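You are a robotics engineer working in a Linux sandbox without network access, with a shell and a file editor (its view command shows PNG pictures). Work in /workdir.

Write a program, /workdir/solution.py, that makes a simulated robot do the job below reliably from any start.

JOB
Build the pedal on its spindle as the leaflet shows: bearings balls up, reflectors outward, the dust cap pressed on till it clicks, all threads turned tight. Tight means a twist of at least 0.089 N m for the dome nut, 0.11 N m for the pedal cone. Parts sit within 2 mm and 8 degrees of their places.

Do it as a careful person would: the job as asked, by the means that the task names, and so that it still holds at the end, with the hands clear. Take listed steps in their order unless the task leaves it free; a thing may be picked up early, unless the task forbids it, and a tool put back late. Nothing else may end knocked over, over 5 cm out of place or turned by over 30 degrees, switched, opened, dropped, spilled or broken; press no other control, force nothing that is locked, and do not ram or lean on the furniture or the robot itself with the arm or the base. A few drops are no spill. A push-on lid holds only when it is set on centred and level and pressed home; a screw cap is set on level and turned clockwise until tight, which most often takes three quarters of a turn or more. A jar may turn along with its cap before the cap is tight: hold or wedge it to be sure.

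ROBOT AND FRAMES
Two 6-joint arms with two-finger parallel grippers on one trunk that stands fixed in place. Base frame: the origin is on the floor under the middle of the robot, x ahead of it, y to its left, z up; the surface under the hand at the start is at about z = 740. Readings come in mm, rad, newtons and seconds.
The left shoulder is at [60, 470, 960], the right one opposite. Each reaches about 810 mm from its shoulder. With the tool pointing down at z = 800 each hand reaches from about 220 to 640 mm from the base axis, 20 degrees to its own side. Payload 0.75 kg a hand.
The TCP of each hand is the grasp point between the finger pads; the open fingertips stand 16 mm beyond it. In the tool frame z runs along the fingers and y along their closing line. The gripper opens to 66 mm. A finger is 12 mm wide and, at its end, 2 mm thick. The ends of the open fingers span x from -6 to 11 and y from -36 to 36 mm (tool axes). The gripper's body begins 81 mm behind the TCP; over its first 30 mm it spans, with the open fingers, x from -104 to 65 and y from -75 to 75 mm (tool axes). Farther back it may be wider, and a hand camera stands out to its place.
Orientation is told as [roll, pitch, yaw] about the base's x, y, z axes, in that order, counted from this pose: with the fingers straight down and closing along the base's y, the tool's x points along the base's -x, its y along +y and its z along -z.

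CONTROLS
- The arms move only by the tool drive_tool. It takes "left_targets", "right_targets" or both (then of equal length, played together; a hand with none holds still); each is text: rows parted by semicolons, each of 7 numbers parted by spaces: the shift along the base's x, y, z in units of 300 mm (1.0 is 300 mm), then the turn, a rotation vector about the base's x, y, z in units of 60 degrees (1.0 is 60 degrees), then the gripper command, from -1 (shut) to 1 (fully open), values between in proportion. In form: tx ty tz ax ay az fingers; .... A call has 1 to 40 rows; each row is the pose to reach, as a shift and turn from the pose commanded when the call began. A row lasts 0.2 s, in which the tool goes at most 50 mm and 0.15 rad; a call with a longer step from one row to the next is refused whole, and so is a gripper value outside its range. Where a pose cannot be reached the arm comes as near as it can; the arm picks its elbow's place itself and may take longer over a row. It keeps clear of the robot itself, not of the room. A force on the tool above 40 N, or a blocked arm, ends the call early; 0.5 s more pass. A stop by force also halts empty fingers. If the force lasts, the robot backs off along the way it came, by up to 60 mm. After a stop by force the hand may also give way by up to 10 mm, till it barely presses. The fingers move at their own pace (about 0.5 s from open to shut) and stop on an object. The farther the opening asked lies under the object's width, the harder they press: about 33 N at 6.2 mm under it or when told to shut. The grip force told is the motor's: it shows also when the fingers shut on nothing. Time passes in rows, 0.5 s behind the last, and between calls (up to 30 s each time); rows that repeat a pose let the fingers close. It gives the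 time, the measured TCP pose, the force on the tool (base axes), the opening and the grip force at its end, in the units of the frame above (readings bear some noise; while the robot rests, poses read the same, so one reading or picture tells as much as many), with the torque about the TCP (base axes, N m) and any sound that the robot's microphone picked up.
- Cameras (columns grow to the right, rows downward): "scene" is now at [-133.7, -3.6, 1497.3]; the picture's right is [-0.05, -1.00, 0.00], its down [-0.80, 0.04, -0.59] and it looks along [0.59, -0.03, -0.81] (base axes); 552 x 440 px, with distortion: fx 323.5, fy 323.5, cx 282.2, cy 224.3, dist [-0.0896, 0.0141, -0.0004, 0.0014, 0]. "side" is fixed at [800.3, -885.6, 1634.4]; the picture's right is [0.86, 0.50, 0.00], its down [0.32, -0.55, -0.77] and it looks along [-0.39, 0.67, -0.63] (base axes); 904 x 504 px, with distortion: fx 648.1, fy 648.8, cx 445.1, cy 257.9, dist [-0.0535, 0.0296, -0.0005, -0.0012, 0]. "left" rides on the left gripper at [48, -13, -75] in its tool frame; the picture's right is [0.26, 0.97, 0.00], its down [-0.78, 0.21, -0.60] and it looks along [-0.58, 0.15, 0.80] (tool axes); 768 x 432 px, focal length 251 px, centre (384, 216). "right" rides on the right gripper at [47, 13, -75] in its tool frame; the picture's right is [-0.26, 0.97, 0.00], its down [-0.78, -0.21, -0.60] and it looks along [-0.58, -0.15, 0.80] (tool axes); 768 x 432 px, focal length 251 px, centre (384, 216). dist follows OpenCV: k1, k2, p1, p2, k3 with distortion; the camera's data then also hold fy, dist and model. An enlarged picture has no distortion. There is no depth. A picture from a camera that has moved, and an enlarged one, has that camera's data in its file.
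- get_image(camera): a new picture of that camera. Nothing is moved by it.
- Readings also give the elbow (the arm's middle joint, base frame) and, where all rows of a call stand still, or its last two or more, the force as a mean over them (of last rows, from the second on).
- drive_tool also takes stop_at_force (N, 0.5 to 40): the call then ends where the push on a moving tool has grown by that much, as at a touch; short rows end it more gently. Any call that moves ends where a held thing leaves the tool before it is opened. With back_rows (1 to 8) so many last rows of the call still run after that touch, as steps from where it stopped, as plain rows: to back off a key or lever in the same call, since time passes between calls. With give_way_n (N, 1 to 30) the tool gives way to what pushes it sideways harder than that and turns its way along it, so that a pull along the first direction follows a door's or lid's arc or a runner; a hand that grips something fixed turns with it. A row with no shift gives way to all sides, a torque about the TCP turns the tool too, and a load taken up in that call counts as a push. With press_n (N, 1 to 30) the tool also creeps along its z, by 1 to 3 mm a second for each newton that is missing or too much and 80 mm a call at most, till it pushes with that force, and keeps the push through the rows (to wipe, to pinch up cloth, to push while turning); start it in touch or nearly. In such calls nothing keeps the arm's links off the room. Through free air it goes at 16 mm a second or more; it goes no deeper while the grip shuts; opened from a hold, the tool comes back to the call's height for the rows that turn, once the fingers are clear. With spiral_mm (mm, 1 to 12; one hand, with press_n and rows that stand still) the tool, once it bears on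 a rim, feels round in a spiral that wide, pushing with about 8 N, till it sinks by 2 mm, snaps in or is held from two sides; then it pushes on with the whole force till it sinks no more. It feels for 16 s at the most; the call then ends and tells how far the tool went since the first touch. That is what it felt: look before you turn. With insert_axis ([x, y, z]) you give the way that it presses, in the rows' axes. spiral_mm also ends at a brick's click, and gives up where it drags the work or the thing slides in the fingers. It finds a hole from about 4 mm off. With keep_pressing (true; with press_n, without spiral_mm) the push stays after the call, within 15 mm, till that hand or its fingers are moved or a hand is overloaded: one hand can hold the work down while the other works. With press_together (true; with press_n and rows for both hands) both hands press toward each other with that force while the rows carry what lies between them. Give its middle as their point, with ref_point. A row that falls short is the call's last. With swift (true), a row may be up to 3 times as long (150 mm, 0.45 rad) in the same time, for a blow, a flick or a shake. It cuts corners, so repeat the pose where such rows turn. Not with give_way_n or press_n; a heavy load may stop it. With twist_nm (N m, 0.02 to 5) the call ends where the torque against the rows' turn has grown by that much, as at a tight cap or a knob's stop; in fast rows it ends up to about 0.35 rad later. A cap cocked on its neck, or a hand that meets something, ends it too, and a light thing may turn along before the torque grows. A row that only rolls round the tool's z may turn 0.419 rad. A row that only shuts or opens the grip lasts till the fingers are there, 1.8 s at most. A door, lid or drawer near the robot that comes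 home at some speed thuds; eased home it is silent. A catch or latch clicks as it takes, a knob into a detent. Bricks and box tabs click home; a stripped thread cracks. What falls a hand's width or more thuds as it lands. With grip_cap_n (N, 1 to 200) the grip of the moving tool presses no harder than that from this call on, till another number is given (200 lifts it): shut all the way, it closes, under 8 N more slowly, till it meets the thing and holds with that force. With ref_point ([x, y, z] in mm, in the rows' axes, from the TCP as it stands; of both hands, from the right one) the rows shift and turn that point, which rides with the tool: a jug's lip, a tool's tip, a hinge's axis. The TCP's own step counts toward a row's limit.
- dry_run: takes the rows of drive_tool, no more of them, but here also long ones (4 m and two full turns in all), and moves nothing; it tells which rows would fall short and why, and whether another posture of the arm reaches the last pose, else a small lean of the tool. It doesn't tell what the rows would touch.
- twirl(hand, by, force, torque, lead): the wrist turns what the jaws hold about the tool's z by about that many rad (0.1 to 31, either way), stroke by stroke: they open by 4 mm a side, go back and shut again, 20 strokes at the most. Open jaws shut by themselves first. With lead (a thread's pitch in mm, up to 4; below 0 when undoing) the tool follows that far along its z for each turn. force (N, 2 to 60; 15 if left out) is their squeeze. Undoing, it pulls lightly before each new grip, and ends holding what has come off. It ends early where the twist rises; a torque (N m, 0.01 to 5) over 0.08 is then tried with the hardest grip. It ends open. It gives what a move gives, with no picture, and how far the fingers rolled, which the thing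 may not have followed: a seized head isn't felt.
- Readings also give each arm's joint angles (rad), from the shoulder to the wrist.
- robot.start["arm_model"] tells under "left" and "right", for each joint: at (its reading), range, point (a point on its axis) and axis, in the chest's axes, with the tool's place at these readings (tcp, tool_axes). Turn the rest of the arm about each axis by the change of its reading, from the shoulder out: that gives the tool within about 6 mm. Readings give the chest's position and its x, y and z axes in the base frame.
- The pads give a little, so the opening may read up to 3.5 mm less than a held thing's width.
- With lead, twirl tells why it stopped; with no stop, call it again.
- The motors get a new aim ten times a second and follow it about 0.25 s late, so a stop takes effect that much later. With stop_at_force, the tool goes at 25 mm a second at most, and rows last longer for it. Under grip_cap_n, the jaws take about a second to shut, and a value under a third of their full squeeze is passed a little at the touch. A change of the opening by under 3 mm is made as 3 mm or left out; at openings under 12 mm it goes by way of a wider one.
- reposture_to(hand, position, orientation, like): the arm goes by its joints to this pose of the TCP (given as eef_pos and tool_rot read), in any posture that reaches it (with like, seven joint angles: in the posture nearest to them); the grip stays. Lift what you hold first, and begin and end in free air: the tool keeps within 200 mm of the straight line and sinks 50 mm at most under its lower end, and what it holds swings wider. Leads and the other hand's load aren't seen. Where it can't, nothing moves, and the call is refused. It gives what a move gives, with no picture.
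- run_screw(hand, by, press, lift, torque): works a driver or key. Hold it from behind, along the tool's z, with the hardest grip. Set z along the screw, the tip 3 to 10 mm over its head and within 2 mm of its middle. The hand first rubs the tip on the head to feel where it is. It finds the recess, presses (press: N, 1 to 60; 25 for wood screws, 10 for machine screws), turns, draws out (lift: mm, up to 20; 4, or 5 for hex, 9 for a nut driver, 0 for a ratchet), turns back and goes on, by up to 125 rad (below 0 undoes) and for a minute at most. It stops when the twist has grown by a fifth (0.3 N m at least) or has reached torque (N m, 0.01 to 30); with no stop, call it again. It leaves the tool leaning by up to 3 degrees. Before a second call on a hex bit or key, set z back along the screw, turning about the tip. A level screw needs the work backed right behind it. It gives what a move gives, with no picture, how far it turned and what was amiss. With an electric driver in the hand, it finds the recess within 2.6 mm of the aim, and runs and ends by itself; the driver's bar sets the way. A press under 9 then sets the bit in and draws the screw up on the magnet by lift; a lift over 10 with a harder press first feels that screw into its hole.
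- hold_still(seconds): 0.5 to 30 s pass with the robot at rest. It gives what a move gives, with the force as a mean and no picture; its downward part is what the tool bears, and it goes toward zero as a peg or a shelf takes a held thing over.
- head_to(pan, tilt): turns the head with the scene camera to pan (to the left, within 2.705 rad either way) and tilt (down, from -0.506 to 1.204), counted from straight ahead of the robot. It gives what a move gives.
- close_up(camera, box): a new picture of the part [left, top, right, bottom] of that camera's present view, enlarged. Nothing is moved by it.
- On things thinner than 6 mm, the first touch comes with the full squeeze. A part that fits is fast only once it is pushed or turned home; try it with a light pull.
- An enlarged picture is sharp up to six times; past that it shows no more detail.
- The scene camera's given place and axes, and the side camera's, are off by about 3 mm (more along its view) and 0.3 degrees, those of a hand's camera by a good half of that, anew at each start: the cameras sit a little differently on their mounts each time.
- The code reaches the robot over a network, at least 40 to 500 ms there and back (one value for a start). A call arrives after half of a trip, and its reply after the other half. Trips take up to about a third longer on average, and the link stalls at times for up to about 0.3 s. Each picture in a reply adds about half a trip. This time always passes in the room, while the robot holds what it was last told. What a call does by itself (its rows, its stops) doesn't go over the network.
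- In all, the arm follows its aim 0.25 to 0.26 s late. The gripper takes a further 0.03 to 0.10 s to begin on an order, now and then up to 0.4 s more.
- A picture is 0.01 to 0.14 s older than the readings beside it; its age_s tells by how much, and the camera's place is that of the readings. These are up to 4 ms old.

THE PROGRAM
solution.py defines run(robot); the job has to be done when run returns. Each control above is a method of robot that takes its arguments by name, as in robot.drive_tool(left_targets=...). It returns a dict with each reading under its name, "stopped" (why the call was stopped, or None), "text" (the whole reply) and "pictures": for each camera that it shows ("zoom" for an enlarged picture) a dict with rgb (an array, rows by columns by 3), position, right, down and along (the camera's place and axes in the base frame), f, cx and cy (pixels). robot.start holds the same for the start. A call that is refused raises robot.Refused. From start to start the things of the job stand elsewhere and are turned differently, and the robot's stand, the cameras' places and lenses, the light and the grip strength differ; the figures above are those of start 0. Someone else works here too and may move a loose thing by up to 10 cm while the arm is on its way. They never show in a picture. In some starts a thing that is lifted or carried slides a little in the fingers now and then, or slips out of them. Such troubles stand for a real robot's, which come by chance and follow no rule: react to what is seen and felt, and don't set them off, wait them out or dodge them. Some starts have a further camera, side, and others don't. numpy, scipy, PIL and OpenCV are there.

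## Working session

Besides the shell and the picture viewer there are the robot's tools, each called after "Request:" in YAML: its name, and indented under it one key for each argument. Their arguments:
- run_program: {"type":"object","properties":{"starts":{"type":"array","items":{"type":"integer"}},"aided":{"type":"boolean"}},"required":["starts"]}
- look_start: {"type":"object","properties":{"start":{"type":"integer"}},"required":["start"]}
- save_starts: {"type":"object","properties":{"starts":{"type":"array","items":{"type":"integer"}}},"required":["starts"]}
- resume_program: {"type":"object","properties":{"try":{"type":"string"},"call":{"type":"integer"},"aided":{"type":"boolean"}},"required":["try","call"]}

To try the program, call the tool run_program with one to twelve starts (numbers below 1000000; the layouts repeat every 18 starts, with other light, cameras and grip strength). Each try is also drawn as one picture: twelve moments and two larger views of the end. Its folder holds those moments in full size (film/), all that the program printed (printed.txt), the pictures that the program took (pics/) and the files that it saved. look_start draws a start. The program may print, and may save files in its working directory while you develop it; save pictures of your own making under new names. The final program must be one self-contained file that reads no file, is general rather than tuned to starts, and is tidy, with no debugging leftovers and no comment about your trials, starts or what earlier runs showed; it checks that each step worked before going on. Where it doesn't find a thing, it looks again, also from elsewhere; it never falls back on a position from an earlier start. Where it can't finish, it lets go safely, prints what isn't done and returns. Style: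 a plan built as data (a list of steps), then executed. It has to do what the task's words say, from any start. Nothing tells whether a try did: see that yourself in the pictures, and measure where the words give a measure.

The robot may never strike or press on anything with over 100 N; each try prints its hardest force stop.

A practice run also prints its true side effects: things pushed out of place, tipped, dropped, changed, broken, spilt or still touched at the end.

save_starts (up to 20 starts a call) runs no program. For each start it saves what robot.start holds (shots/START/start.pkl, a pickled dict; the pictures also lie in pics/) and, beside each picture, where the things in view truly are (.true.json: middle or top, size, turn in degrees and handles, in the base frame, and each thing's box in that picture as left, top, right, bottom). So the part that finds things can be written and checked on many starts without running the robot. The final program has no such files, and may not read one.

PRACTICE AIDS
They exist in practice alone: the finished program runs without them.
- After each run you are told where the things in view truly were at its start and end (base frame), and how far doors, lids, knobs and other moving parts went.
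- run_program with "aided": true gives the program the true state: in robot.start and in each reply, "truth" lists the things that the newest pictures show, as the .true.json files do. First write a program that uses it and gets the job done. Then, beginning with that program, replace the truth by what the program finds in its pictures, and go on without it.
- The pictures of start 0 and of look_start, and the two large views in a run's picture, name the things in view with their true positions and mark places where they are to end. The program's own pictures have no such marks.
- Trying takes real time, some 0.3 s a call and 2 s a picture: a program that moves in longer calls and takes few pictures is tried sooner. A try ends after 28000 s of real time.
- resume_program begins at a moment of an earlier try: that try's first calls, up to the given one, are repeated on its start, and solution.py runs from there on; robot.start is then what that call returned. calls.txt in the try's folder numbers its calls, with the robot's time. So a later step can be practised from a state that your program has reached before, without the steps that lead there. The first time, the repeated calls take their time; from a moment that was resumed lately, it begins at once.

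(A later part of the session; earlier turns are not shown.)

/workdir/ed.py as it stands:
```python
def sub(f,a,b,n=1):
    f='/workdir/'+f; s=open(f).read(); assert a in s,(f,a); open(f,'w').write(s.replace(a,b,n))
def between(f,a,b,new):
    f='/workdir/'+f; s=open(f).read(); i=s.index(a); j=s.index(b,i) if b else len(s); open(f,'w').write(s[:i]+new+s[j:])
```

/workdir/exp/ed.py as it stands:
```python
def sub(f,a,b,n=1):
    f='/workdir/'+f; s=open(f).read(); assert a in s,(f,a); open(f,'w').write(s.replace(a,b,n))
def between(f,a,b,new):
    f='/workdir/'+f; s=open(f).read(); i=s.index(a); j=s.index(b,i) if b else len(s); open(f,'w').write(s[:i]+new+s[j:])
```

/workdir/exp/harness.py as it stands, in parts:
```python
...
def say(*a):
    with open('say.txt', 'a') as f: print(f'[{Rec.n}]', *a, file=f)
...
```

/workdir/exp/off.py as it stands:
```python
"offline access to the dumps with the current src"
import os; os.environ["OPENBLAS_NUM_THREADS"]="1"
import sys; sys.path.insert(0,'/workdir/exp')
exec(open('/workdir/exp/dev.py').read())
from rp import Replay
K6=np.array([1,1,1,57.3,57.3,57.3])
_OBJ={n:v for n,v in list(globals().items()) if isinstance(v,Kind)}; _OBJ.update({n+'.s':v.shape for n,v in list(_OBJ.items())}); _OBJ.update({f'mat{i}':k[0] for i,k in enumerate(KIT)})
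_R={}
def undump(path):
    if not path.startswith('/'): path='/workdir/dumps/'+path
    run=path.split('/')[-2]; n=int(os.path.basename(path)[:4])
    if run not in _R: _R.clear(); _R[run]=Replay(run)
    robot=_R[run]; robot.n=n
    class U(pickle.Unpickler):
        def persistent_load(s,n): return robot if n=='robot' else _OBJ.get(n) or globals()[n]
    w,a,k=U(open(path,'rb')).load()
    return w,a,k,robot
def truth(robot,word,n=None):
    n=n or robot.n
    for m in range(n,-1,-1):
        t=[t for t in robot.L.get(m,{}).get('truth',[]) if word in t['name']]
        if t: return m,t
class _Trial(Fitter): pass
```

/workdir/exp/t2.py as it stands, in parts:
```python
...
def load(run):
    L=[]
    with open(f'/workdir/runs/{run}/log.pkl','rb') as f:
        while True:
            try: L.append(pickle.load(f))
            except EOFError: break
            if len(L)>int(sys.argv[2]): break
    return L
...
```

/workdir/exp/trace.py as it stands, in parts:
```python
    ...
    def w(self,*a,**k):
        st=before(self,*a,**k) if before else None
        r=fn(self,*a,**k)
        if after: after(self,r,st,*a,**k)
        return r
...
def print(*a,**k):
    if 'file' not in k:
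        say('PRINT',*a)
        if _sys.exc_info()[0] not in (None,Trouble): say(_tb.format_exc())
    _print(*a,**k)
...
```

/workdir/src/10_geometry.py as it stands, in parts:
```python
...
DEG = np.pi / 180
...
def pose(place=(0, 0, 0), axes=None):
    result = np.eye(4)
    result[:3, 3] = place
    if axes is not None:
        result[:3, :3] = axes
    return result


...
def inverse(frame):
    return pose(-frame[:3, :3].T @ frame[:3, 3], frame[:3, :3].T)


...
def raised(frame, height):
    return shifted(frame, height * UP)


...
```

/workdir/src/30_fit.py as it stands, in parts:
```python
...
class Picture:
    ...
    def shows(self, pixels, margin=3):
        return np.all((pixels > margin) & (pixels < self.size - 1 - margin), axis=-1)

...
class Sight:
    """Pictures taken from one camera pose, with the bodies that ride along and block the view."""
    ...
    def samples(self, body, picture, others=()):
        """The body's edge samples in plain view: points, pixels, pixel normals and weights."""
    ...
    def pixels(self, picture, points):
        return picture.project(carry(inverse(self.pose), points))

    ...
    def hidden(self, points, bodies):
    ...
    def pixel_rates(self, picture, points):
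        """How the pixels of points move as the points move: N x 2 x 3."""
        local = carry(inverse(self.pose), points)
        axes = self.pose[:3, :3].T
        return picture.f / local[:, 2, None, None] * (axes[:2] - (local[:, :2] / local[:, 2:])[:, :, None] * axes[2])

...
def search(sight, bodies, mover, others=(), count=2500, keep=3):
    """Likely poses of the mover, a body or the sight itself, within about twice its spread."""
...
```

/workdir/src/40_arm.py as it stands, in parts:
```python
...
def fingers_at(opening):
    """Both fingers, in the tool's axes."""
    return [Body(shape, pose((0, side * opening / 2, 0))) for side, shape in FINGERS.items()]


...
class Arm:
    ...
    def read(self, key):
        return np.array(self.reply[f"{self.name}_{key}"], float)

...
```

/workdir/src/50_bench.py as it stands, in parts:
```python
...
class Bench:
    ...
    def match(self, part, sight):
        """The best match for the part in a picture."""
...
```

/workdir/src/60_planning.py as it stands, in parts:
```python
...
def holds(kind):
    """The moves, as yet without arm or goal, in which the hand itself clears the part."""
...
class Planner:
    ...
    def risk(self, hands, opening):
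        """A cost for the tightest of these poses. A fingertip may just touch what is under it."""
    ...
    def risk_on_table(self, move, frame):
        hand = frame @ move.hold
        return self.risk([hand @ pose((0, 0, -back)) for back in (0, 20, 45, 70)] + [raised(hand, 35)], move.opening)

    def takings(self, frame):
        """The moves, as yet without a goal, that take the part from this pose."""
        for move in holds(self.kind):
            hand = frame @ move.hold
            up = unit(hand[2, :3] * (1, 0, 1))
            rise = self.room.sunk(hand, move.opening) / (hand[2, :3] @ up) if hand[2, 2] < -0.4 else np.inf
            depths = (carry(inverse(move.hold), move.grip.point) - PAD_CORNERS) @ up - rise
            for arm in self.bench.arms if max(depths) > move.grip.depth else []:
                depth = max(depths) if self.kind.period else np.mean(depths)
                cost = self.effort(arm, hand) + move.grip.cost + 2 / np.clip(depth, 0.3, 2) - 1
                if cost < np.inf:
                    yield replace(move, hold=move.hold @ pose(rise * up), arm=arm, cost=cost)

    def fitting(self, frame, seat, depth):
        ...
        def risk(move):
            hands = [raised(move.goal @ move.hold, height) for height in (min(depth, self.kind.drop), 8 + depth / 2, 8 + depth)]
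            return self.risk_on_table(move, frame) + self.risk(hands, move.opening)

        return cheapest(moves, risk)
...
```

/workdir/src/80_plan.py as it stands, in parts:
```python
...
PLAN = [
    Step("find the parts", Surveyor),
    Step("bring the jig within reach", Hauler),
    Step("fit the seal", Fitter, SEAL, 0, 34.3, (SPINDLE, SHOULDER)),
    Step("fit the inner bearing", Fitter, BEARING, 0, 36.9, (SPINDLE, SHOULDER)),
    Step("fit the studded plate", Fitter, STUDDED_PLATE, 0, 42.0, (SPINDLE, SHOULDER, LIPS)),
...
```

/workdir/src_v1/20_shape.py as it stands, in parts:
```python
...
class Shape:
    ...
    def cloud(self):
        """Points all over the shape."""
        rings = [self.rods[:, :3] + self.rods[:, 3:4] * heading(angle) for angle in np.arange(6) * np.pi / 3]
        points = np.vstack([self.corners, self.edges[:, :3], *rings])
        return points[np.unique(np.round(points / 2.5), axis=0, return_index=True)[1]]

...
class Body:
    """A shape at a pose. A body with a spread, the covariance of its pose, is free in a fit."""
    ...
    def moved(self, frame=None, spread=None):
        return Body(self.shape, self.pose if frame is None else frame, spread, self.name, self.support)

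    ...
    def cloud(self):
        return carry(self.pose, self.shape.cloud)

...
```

View /workdir/v/m.png

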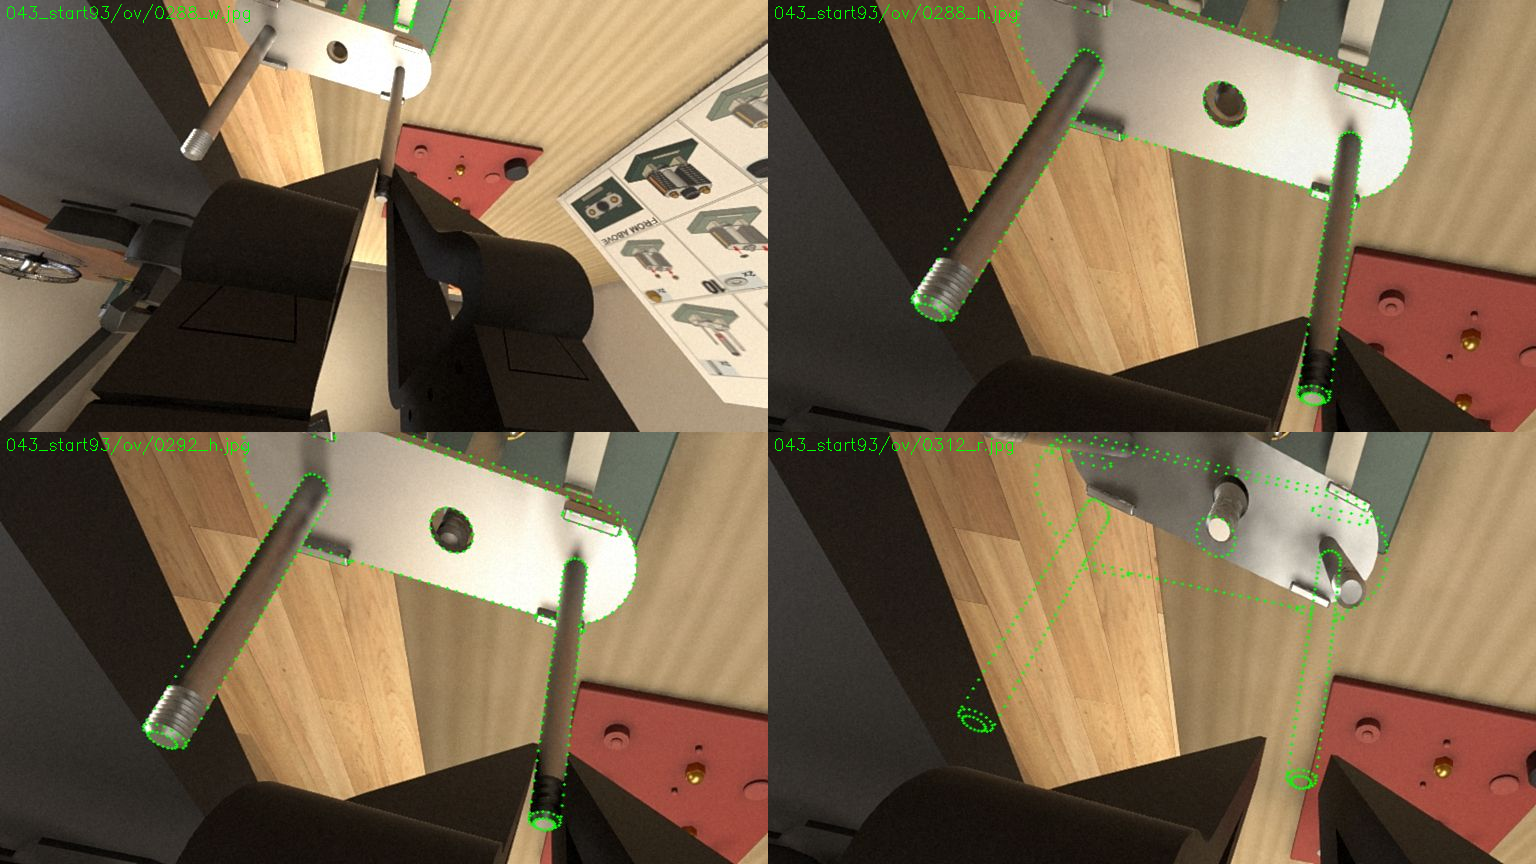

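```bash
cd /workdir && cat > exp/g2.py <<'EOF'
"g2.py NNN..: error of the estimate just over the first gate, by step and pitch"
import sys,glob,re,collections,numpy as np
X={6:32,7:-32,8:41.3,9:-41.3,11:32,12:-32,13:32,14:-32}
ZC={2:35.5,3:39.6,4:82.3,5:78,6:78,7:78,8:81,9:81,10:115,11:114.8,12:114.8,13:122.6,14:122.6,15:117.4,16:124.8}
R=collections.defaultdict(list)
for pre in sys.argv[1:]:
  for d in sorted(glob.glob(f'/workdir/runs/{pre}*')):
    st=None;best=None
    for l in open(d+'/say.txt'):
        if m:=re.search(r'===== (\d+)',l):
            if best: R[st].append(best)
            st=int(m[1]); best=None; done=False
        if m:=re.search(r'PLAN .* w([\d.]+) pitch(-?\d+) .*final=True',l): pitch=int(m[2])
        if m:=re.search(r'look jig ([\d.]+)',l): sup=float(m[1])
        if (m:=re.search(r'off seat \[(.*?)\] gates \[([\d.]+).* TRUE \[(.*?)\] tilt (\d+)',l)) and st in ZC and not done:
            o=np.array(m[1].split(),float); t=np.array(m[3].split(),float); h=float(m[2])
            if o[2]<h: done=True
            elif o[2]<h+7 and st not in X:
                c=ZC[st]-{4:42,5:45}.get(st,ZC[st]-2); e=o[:3]+np.cross(np.radians(o[3:]),[0,0,c])+[0,0,ZC[st]]-t
                best=(pitch,d[-3:].strip('t'),np.hypot(*e[:2]),e[2],sup)
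    if best: R[st].append(best)
for st,v in sorted(R.items()):
    print(st,' '.join(f'{p}:{l:.1f}/{z:.0f}' + (f'(#{d})' if l>1.7 else '') for p,d,l,z,s in sorted(v)))
EOF
python3 exp/g2.py 041 042 043
```

```text
2 -10:0.8/-0 0:0.5/-1 0:0.1/-0 0:0.8/-1 0:0.5/0 0:0.3/-0 0:0.6/-1 0:0.3/-0 0:0.7/-0 0:0.8/-0 0:0.8/-1 0:0.3/-1 0:0.2/-0 0:0.7/-0 0:1.1/-0 0:0.4/-1 0:0.9/-1 10:0.6/-0 10:1.3/-1 10:1.1/-0 10:0.4/-0 30:0.5/-0 30:0.1/-1 30:0.5/0 30:0.7/0 30:1.0/0 30:0.1/0 30:1.1/-0 30:0.8/0 30:0.5/-0 30:1.0/0 30:0.5/0 30:0.5/0 30:0.9/-0
3 -30:1.4/-0 -10:0.4/-0 -10:0.9/-1 -10:0.5/-0 0:0.7/-1 0:0.5/-0 0:0.4/0 0:0.1/-2 0:0.4/-1 0:0.8/-1 0:0.1/-1 0:0.2/-0 0:0.8/-1 0:0.8/-1 0:0.9/-1 0:1.1/-1 0:0.7/-1 0:0.4/-1 0:0.6/-0 0:0.9/-0 0:0.3/-1 0:0.8/-0 0:0.7/-0 0:0.5/0 0:1.0/-1 0:0.8/-1 0:0.4/-1 10:0.9/0 10:0.7/-0 20:0.5/1 30:0.6/1
4 -30:0.4/0 -5:0.6/-1 0:0.3/0 0:0.6/-0 0:1.5/0 0:0.5/-0 0:0.4/-0 0:0.9/-0 0:1.2/-0 0:0.5/-0 0:0.6/-0 0:0.7/-0 0:0.7/-0 0:1.3/-1 0:0.7/-0 0:0.7/-0 5:0.4/-0 5:0.6/0 5:1.2/-1 5:0.8/0 5:0.5/-0 5:1.3/-0 5:0.4/1 5:1.2/-0 10:0.7/-0 10:0.5/0 10:0.5/0 15:0.9/-0 25:0.4/-0 25:0.4/-0 25:3.3/-8(#75) 25:2.1/0(#81) 25:2.1/-1(#91) 25:4.1/-2(#93)
5 0:0.2/0 0:0.6/-0 0:0.7/0 0:0.7/-0 0:0.2/0 0:0.5/0 0:0.7/0 0:0.8/-0 0:0.9/0 0:0.9/-0 0:0.2/0 0:0.8/1 0:0.8/-0 0:1.3/0 0:0.4/-0 10:1.1/0 10:0.7/0 10:0.7/0 10:0.8/-0 10:0.7/0 10:0.5/0 10:0.5/-0 10:0.3/0 10:0.6/-0 10:0.6/-0 10:0.9/-1 10:0.4/-0 10:0.5/1
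10 -10:1.0/1 -10:0.3/-2 -10:0.4/0 -10:1.3/1 -5:0.9/1 -5:0.8/-0 -5:1.6/-0 0:0.3/0 0:1.6/1 0:1.8/1(#54) 0:1.9/0(#56) 0:0.9/1 0:2.1/1(#62) 0:1.2/1 0:0.6/0 0:0.4/1 0:0.5/0 0:0.6/-0 0:0.8/1 0:1.2/0 0:0.2/1 0:0.8/2 0:0.6/0 0:0.9/0 0:1.5/0 5:0.6/1 5:0.6/0 10:0.7/0
15 -30:0.3/0 -30:1.1/-1 -10:0.8/-1 0:1.4/-1 0:1.1/-1 0:0.6/0 0:0.7/0 0:0.3/0 0:0.9/0 0:1.5/-1 0:1.4/-0 0:0.3/0 0:0.7/-1 0:0.9/-1 0:0.6/-0 0:0.9/0 0:0.0/-0 0:0.5/0 0:0.5/-0
16 0:0.9/1 0:0.7/0 0:0.4/1 0:0.8/1 0:0.6/1 0:0.5/0 0:0.6/1 0:0.4/-0 0:1.0/1 0:0.6/0 0:0.9/1 0:1.0/0 0:0.7/1 0:0.8/1 0:0.4/1 0:1.0/0 0:0.4/1 0:0.1/1 0:0.7/0
```

```bash
cd /workdir && sed -n '/^class Sight/,/^def /p' src/30_fit.py | head -90; sed -n '/^def settle_on/,$p' src/30_fit.py
```

```text
class Sight:
    """Pictures taken from one camera pose, with the bodies that ride along and block the view."""
    pictures: list
    pose: np.ndarray
    spread: np.ndarray = None
    riders: list = field(default_factory=list)

    def samples(self, body, picture, others=()):
        """The body's edge samples in plain view: points, pixels, pixel normals and weights."""
        eye = self.pose[:3, 3]
        points, tangents, weights = body.shape.outline(carry(inverse(body.pose), eye))
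        points, tangents = carry(body.pose, points), tangents @ body.pose[:3, :3].T
        back = inverse(self.pose)
        local = carry(back, points)
        pixels = picture.project(local)
        chosen = np.flatnonzero((weights > 0) & (local[:, 2] > 12) & picture.shows(pixels))
        chosen = chosen[~self.hidden(points[chosen], [body, *others])]
        along = picture.project(carry(back, points[chosen] + 0.1 * tangents[chosen])) - pixels[chosen]
        weights = weights[chosen] * np.minimum(1, norm(along, axis=1) * 10 * body.shape.step / 4)
        return points[chosen], pixels[chosen], unit(along)[:, ::-1] * [1, -1], weights, chosen

    def faces(self, body, others=()):
        """The body's coloured samples in plain view, but for steel that mirrors the table: points and materials."""
        faces = body.shape.faces
        points, normals, materials = carry(body.pose, faces[:, :3]), faces[:, 3:6] @ body.pose[:3, :3].T, faces[:, 6].astype(int)
        rays = unit(self.pose[:3, 3] - points)
        facing = np.sum(rays * normals, 1)
        mirrors = (materials == STEEL) & (2 * facing * normals[:, 2] < rays[:, 2])
        chosen = (facing > 0.15) & ~mirrors & ~self.hidden(points, [body, *others])
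        return points[chosen], materials[chosen]

    def pixels(self, picture, points):
        return picture.project(carry(inverse(self.pose), points))

    def likeness(self, body, others=(), weights=None):
        """How well the last picture has the body's colours, from 0 to 1; a map may weigh its pixels."""
        picture = self.pictures[-1]
        points, materials = self.faces(body, others)
        pixels = self.pixels(picture, points)
        fits = picture.lookup(picture.colours, materials, pixels) * (1 if weights is None else picture.lookup(weights, 0, pixels))
        return fits.sum() / (picture.shows(pixels, -1).sum() + 0.5)

    def brightness(self, points, bodies):
        """The last picture's log brightness at those of the points that are in plain view."""
        picture = self.pictures[-1]
        pixels = self.pixels(picture, points)
        columns, rows = np.int32(pixels[picture.shows(pixels) & ~self.hidden(points, bodies)]).T
        return cv2.GaussianBlur(picture.light.mean(2), (0, 0), 2)[rows, columns]

    def hidden(self, points, bodies):
        hidden = np.zeros(len(points), bool)
        for body in {id(b): b for b in bodies}.values():
            hidden |= body.hides(points, self.pose[:3, 3])
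        local = carry(inverse(self.pose), points)
        for rider in self.riders:
            hidden |= rider.hides(local, np.zeros(3))
        return hidden

    def pixel_rates(self, picture, points):
        """How the pixels of points move as the points move: N x 2 x 3."""
        local = carry(inverse(self.pose), points)
        axes = self.pose[:3, :3].T
        return picture.f / local[:, 2, None, None] * (axes[:2] - (local[:, :2] / local[:, 2:])[:, :, None] * axes[2])

    def on_level(self, picture, pixels, z):
        """Where the pixels' rays meet the height z."""
        rays = picture.ray(pixels) @ self.pose[:3, :3].T
        return self.pose[:3, 3] + rays * ((z - self.pose[2, 3]) / np.minimum(rays[..., 2:], -1e-3))


def doubt(across, up, tilt, yaw):
def settle_on(sight, bodies, mover, others=(), keep=3):
    """Puts the mover at the best of its likely poses, and tells the bodies' support there."""
    start, tried = mover.pose, []
    for candidate in search(sight, bodies, mover, others, keep=keep):
        mover.pose = candidate
        fit([sight], bodies, others, (8, 4, 3), {mover: start}, [mover])
        drift = difference(mover.pose, start)
        supports = [body.support for body in bodies]
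        tried.append((np.mean(supports) - 0.003 * drift @ np.linalg.solve(mover.spread, drift), mover.pose, supports))
    _, mover.pose, supports = max(tried, key=lambda outcome: outcome[0])
    for body, support in zip(bodies, supports):
        body.support = support
    return np.mean(supports)
```

```bash
cd /workdir && cat > exp/v1.py <<'EOF'
exec(open('/workdir/exp/off.py').read())
def snap(path):
    class U(pickle.Unpickler):
        def persistent_load(s,n): return None if n=='robot' else _OBJ.get(n) or globals()[n]
    return U(open(path,'rb')).load()[0]
b=snap('/workdir/runs/043_start93/snap_246.pkl'); jig=b.jig
for st in (2,4,5,6,8,10,11,13,17):
    step=PLAN[st]; out={}
    for move in holds(step.kind):
      if move.grip.fits and round(move.pitch/DEG)%10==0 and abs(move.pitch)<1.1:
       for arm in b.arms[:1]:
        hand=raised(jig.pose@step.seat,step.depth)@move.hold
        screens=[body.moved(hand@body.pose) for body in (*fingers_at(move.grip.width),Body(step.kind.shape,inverse(move.hold)))]
        sight=Sight([arm.lens],hand@arm.mount); cloud=jig.cloud[::4]
        seen=arm.lens.shows(sight.pixels(arm.lens,cloud))&~sight.hidden(cloud,screens)
        out.setdefault(round(move.pitch/DEG),[]).append(seen.mean()*100)
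    print(step.kind.name,len(cloud),' '.join(f'{p}:{min(v):.0f}-{max(v):.0f}' for p,v in sorted(out.items())))
EOF
python3 exp/v1.py; grep -ah "PLAN.*final=True" runs/04[13]*/say.txt | sed -E 's/.*PLAN ([a-z ]+):.* pitch(-?[0-9]+) .*/\1 \2/' | sort | uniq -c | awk '{c=$1; $1=""; p=$NF; $NF=""; a[$0]=a[$0]" "p"x"c} END{for(k in a) print k,a[k]}'
```

```text
seal 185 -60:49-66 -50:38-57 -40:32-54 -30:35-57 -20:44-58 -10:61-71 0:64-86 10:71-84 20:66-81 30:57-68 40:38-50 50:23-36 60:14-21
studded plate 185 -60:8-20 -50:8-15 -40:6-17 -30:14-25 -20:15-35 -10:15-42 0:22-50 10:26-52 20:23-50 30:12-32 40:0-31 50:0-29 60:0-16
barrel 185 -60:46-60 -50:38-52 -40:27-47 -30:28-51 -20:44-60 -10:59-78 0:69-88 10:61-82 20:49-67 30:26-39 40:5-14 50:1-2 60:0-1
tread block 185 -60:23-83 -50:19-76 -40:34-66 -30:60-64 -20:45-77 -10:31-84 0:36-75 10:49-60 20:36-46 30:10-37 40:0-23 50:0-7 60:0-1
reflector 185 -60:6-70 -50:6-67 -40:14-70 -30:36-81 -20:58-93 -10:62-93 0:63-98 10:51-92 20:28-78 30:9-63 40:0-46 50:0-29 60:1-12
outer plate 185 -60:18-20 -50:15-15 -40:14-14 -30:14-17 -20:16-20 -10:16-20 0:23-27 10:26-32 20:23-25 30:28-29 40:31-31 50:28-29 60:16-16
washer 185 -60:26-72 -50:22-65 -40:24-75 -30:23-84 -20:32-89 -10:43-91 0:61-98 10:65-90 20:52-86 30:41-83 40:25-76 50:16-63 60:12-48
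dome nut 185 -60:27-61 -50:22-58 -40:22-69 -30:23-86 -20:30-88 -10:42-92 0:61-94 10:66-92 20:54-84 30:37-79 40:25-66 50:13-57 60:12-39
dust cap 185 -60:49-64 -50:38-52 -40:25-44 -30:30-51 -20:35-49 -10:48-64 0:54-83 10:63-81 20:61-77 30:53-63 40:31-47 50:16-29 60:10-12
 dust cap   0x15 20x2 30x1
 dome nut   0x45
 tread block   -10x7 -20x2 0x22 10x17 20x2 50x1
 studded plate   -25x2 -30x1 -35x1 -40x1 0x8 10x4 15x1 25x3 5x13
 seal   -10x1 0x9 10x1 30x13
 outer plate   -10x1 -5x8 0x15 10x1 5x2
 cone   0x23
 barrel   0x11 10x13
 washer   -10x7 -30x4 0x26 10x3
 reflector   -10x2 -40x5 -45x1 0x20 10x8 20x1 5x12
 bearing   -10x3 -30x2 0x34 10x2 20x1 30x1
```

```bash
cd /workdir && python3 - <<'EOF'
s=open('/workdir/exp/v1.py').read()
s=s.replace("        out.setdefault(round(move.pitch/DEG),[]).append(seen.mean()*100)","""        points,_,normals,weights,_=sight.samples(jig,arm.lens,screens)
        rates=np.einsum('ni,nij->nj',normals,sight.pixel_rates(arm.lens,points)); J=np.c_[rates,np.cross(points-screens[2].place,rates)]
        C=np.linalg.inv(J.T@(J*weights[:,None])+1e-3*np.eye(6))
        out.setdefault(round(move.pitch/DEG),[]).append(np.sqrt(np.trace(C[:2,:2]))*100)""").replace("%10==0 and abs(move.pitch)<1.1","%(5 if st==4 else 10)==0 and abs(move.pitch)<0.9")
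open('/workdir/exp/v1.py','w').write(s)
EOF
time python3 exp/v1.py
```

```text
seal 185 -50:61-125 -40:91-123 -30:86-140 -20:83-97 -10:59-84 0:51-64 10:44-51 20:36-46 30:41-52 40:49-73 50:70-136
studded plate 185 -50:160-3934 -45:188-3006 -40:169-2141 -35:151-1313 -30:149-934 -25:143-425 -20:140-186 -15:136-168 -10:147-160 -5:139-152 0:127-192 5:111-175 10:95-157 15:88-188 20:95-264 25:89-377 30:91-707 35:91-3955 40:83-4472 45:75-4472 50:79-4472
barrel 185 -50:109-188 -40:131-257 -30:122-215 -20:119-135 -10:86-107 0:67-82 10:59-73 20:61-89 30:84-142 40:160-1056 50:1800-1800
tread block 185 -50:23-203 -40:26-40 -30:26-26 -20:22-28 -10:19-146 0:19-138 10:21-90 20:29-74 30:79-243 40:143-4472 50:875-4472
reflector 185 -50:23-887 -40:27-895 -30:22-39 -20:18-27 -10:16-34 0:17-35 10:19-35 20:27-37 30:34-323 40:57-4472 50:103-4472
outer plate 185 -50:155-155 -40:166-166 -30:149-153 -20:138-143 -10:148-150 0:149-189 10:95-97 20:95-97 30:91-97 40:83-84 50:79-85
washer 185 -50:17-196 -40:17-167 -30:15-185 -20:13-108 -10:13-112 0:13-69 10:15-52 20:22-40 30:25-39 40:28-73 50:38-124
dome nut 185 -50:21-180 -40:18-178 -30:16-206 -20:14-115 -10:13-105 0:14-73 10:15-52 20:23-39 30:28-41 40:32-67 50:50-3161
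dust cap 185 -50:80-166 -40:98-177 -30:91-236 -20:93-127 -10:76-102 0:56-78 10:50-57 20:41-53 30:46-63 40:63-121 50:77-148
real	0m3.113s
user	0m2.872s
sys	0m0.185s
```

```bash
cd /workdir && cat > _e.py <<'EOF'
from ed import *
f='src/60_planning.py'
sub(f,'''    def takings(self, frame):
''','''    def blindness(self, hand, move):
        """A cost that grows as the jig, seen past the fingers and the part, tells less about where the part is."""
        lens, part = move.arm.lens, Body(self.kind.shape, hand @ inverse(move.hold))
        sight, fingers = Sight([lens], hand @ move.arm.mount), [body.moved(hand @ body.pose) for body in fingers_at(move.grip.width)]
        points, _, normals, weights, _ = sight.samples(self.bench.jig, lens, [part, *fingers])
        rates = np.einsum("ni,nij->nj", normals, sight.pixel_rates(lens, points))
        rates = np.c_[rates, np.cross(points - part.place, rates)]
        covariance = np.linalg.inv(rates.T * weights @ rates + np.eye(6) / 1000)
        return np.clip(0.5 * (np.trace(covariance[:2, :2]) - 1), 0, 10)

    def takings(self, frame):
''')
sub(f,'''            return self.risk_on_table(move, frame) + self.risk(hands, move.opening)
''','''            tightness = self.risk_on_table(move, frame) + self.risk(hands, move.opening)
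            return tightness + (self.blindness(raised(hands[2], -8), move) if tightness < np.inf else 0)
''')
EOF
python3 _e.py; cat exp/p7.py; cat > exp/g3.py <<'EOF'
"g3.py NNN..: offsets after each dip at a gate (lateral / depth past the gate), and whether another try followed"
import sys,glob,re,collections,numpy as np
R=collections.defaultdict(list)
for pre in sys.argv[1:]:
  for d in sorted(glob.glob(f'/workdir/runs/{pre}*')):
    prev=''; sn=0
    for l in open(d+'/say.txt'):
        if m:=re.search(r'===== (\d+)',l): st=int(m[1])
        if m:=re.match(r'\[(\d+)\] +(settle|glide|travel|>>)',l):
            n=int(m[1])
            if m[2]=='>>' and n-sn>2:
                k=re.search(r'off seat \[(.*?)\] gates \[([\d.]+)',l); o=np.array(k[1].split(),float); h=float(k[2])
                if o[2]>h-7 and st not in (13,14,16): R[st].append((round(h-o[2],1),round(np.hypot(*o[:2]),1),d[-3:].strip('t'),n))
            sn=n
for st,v in sorted(R.items()):
    print(st,len(v),' '.join(f'{z}/{l}'+(f'(#{d}:{n})' if z>2.2 else '') for z,l,d,n in sorted(v) if z<3.2 or l>1.5))
EOF
python3 exp/g3.py 041 043
```

```text
"planner on every step's snapshot of some runs"
exec(open('/workdir/exp/off.py').read())
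import glob,re
def snap(path):
    class U(pickle.Unpickler):
        def persistent_load(s,n): return None if n=='robot' else _OBJ.get(n) or globals()[n]
    return U(open(path,'rb')).load()[0]
for d in sorted(glob.glob(f'/workdir/runs/{sys.argv[1]}*')):
    out=[]; t0=time.process_time()
    for m in re.finditer(r'\[(\d+)\] ===== (\d+) ',open(d+'/say.txt').read()):
        st=int(m[2]); step=PLAN[st]
        if st<2: continue
        b=snap(f'{d}/snap_{m[1]}.pkl'); part=step.worker(b,step).part
        try: v=Planner(b,part).next_move(b.jig.pose@step.seat,step.depth); out.append(f'{st}{v.arm.name[0]}{v.pitch/DEG:.0f}/{v.cost:.0f}{"" if v.final else "R"}')
        except Trouble: out.append(f'{st}FAIL')
    print(d[-2:],*out,round(time.process_time()-t0))
2 25 1.9/0.6 2.7/0.1(#93:120) 2.9/0.2(#66:117) 2.9/0.5(#90:63) 3.0/0.3(#68:133) 3.1/0.4(#94:82)
3 23 2.9/1.0(#92:184) 3.1/0.7(#54:116)
4 21 2.8/2.2(#93:292) 5.1/1.6(#68:297) 6.4/1.7(#54:201)
5 20 3.1/1.1(#103:312) 5.1/1.6(#67:344) 5.5/2.0(#64:388) 5.7/1.8(#97:367)
6 18 -0.3/0.4 2.8/0.7(#99:347) 6.4/2.4(#71:444)
7 28 -0.2/1.7 -0.2/2.0 -0.1/2.1 0.0/1.3 0.0/2.2 0.5/3.6 0.6/1.9 0.6/1.9 0.6/3.9 1.1/2.3 1.2/2.1
8 22 0.1/1.6
9 30 1.0/0.3 1.1/1.3 1.1/2.0 1.2/2.0 1.3/2.7 1.4/2.1 1.6/2.3 1.7/2.8 2.3/1.3(#69:918) 6.8/1.8(#56:575)
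10 29 3.0/0.8(#60:605) 4.4/1.6(#90:518) 5.2/1.6(#64:744) 5.2/1.7(#103:598) 5.4/2.2(#95:640) 5.8/1.8(#106:478)
11 21 1.1/0.8 3.1/0.6(#70:729)
12 19 
15 19 3.1/1.0(#99:1621)
17 18 4.1/1.6(#95:1419) 4.7/1.7(#62:1230) 5.4/1.8(#71:1320) 6.2/1.7(#94:1242)
```

```bash
cd /workdir && python3 - <<'EOF'
import glob,re,numpy as np
Z=[]
for d in sorted(glob.glob('/workdir/runs/04[123]*')):
    L=[l for l in open(d+'/say.txt') if re.match(r'\[\d+\] +(settle|glide|travel|>>|=====|fingers)',l)]
    for a,b,c in zip(L,L[1:],L[2:]):
        if m:=re.search(r'===== (\d+)',a): st=int(m[1])
        if '>>' in a and 'glide' in b and 'push' not in b and 'settle' in c:
            z=float(b.split('[')[2].split()[2]); Z.append((z,st,d[-3:],b.split()[0],c.strip()[-45:]))
print(len(Z)); [print(z) for z in sorted(Z)[:10]]
EOF
cd exp; python3 p7.py 043 | cut -c1-200
```

```text
611
(-8.6, 4, 't77', '[635]', '649]   settle 14 [1.4 2.4 -1.7 -0.2 -0.1 0.1]')
(-7.8, 2, '103', '[127]', '131]   settle 4 [-0.4 -0.4 -1.0 -0.2 0.2 0.1]')
(-7.7, 2, 't90', '[64]', '[70]   settle 6 [0.1 0.2 -0.6 0.3 -0.1 0.1]')
(-7.6, 2, 't81', '[69]', '[73]   settle 4 [0.1 -0.0 -0.5 0.2 -0.3 -0.0]')
(-7.6, 2, 't94', '[83]', '[86]   settle 3 [0.1 -0.3 -1.4 -0.2 -0.0 0.2]')
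(-7.3, 2, 't93', '[121]', '[129]   settle 8 [0.1 -0.1 -0.6 0.1 -0.3 0.1]')
(-7.2, 2, 't79', '[100]', '[102]   settle 2 [-0.4 -0.1 -1.1 0.0 0.2 0.0]')
(-6.5, 2, 't89', '[92]', '[94]   settle 2 [-0.2 -0.2 -0.7 -0.1 0.1 0.3]')
(-6.4, 3, 't67', '[171]', '[173]   settle 2 [0.2 -0.2 -0.2 0.1 0.1 0.0]')
(-6.4, 3, 't95', '[162]', '76]   settle 14 [-0.6 -1.8 -4.7 -0.2 0.3 0.0]')
01 2l10/3 3l20/3 4l5/1 5l0/0 6l10/1 7l10/1 8r0/2R 9r0/3R 10l-5/1 11r-30/3 12r-30/3 13r0/2R 14r0/3R 15r-30/3 16r-30/4R 17l20/3 14
03 2r0/2 3r0/1 4l10/0 5l10/1 6l10/1 7l0/1 8r0/0 9r5/1 10l-5/1 11r0/0 12r0/1 13r0/-0 14r0/0 15r0/0 16r0/0 17r0/0 4
05 2l0/2 3l10/2 4l80/8R 5l-10/0 6l10/1 7l0/1 8l-40/5 9r5/2R 10FAIL 8
06 2r-10/2 3r-10/2 4l10/1 5l10/1 6l10/2 7l-10/1 8r0/0 9r5/1 10l5/1 11r-10/1 12r-10/1 13r0/0 14r0/0 15r-10/0 16r0/1 17r0/0 3
90 2r0/2 3r0/2 4l5/1 5l0/0 6l10/1 7l0/2 8r0/0 9r5/1 10l5/1 11r-10/0 12r-10/1 13r0/0 14r0/0 15r0/0 16r0/0 17r0/0 4
91 2r0/2 3r0/1 4l25/6 5l10/1 6l10/1 7l0/1 8r0/0 9r5/1 10l5/1 11r0/0 12r0/1 13r0/0 14r0/0 15r0/0 16r0/0 17r0/0 3
92 2r0/2 3r0/1 4l10/1 5l0/0 6l10/1 7l10/1 8r10/1 9r0/0 10l10/1 11r0/1 12r0/0 13r0/0 14r0/-0 15r0/0 16r70/6R 17r0/0 6
93 2r0/2 3r0/1 4l-20/4 2
94 2r0/2 3r0/2 4l5/1 5l0/0 6l0/1 7l10/1 8r0/1 9r0/1 10l-5/1 11r0/1 12r-10/1 13r0/0 14r0/0 15r0/0 16r-40/5R 17r0/0 7
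95 2r30/4 3r30/4 4l5/0 5l0/0 6l10/1 7l0/1 8r15/6R 9r15/5R 10l0/1 11r-30/4 12r-30/3 13r-20/4R 14r-20/4R 15r-30/4 16r60/7R 17r30/4 16
97 2r0/2 3r0/1 4l100/14R 5l0/0 6l10/1 7l0/1 8r0/0 9r10/1 10l0/1 11r0/0 12r10/1 13r0/0 14r0/1 15r0/0 16r0/4 17r0/0 6
99 2r0/2 3r0/1 4l-40/7R 5l10/1 6l20/2 7l10/2 8r0/0 9r5/1 10l5/1 11r0/0 12r0/0 13r0/-0 14r0/0 15r0/0 16r0/3 6
```

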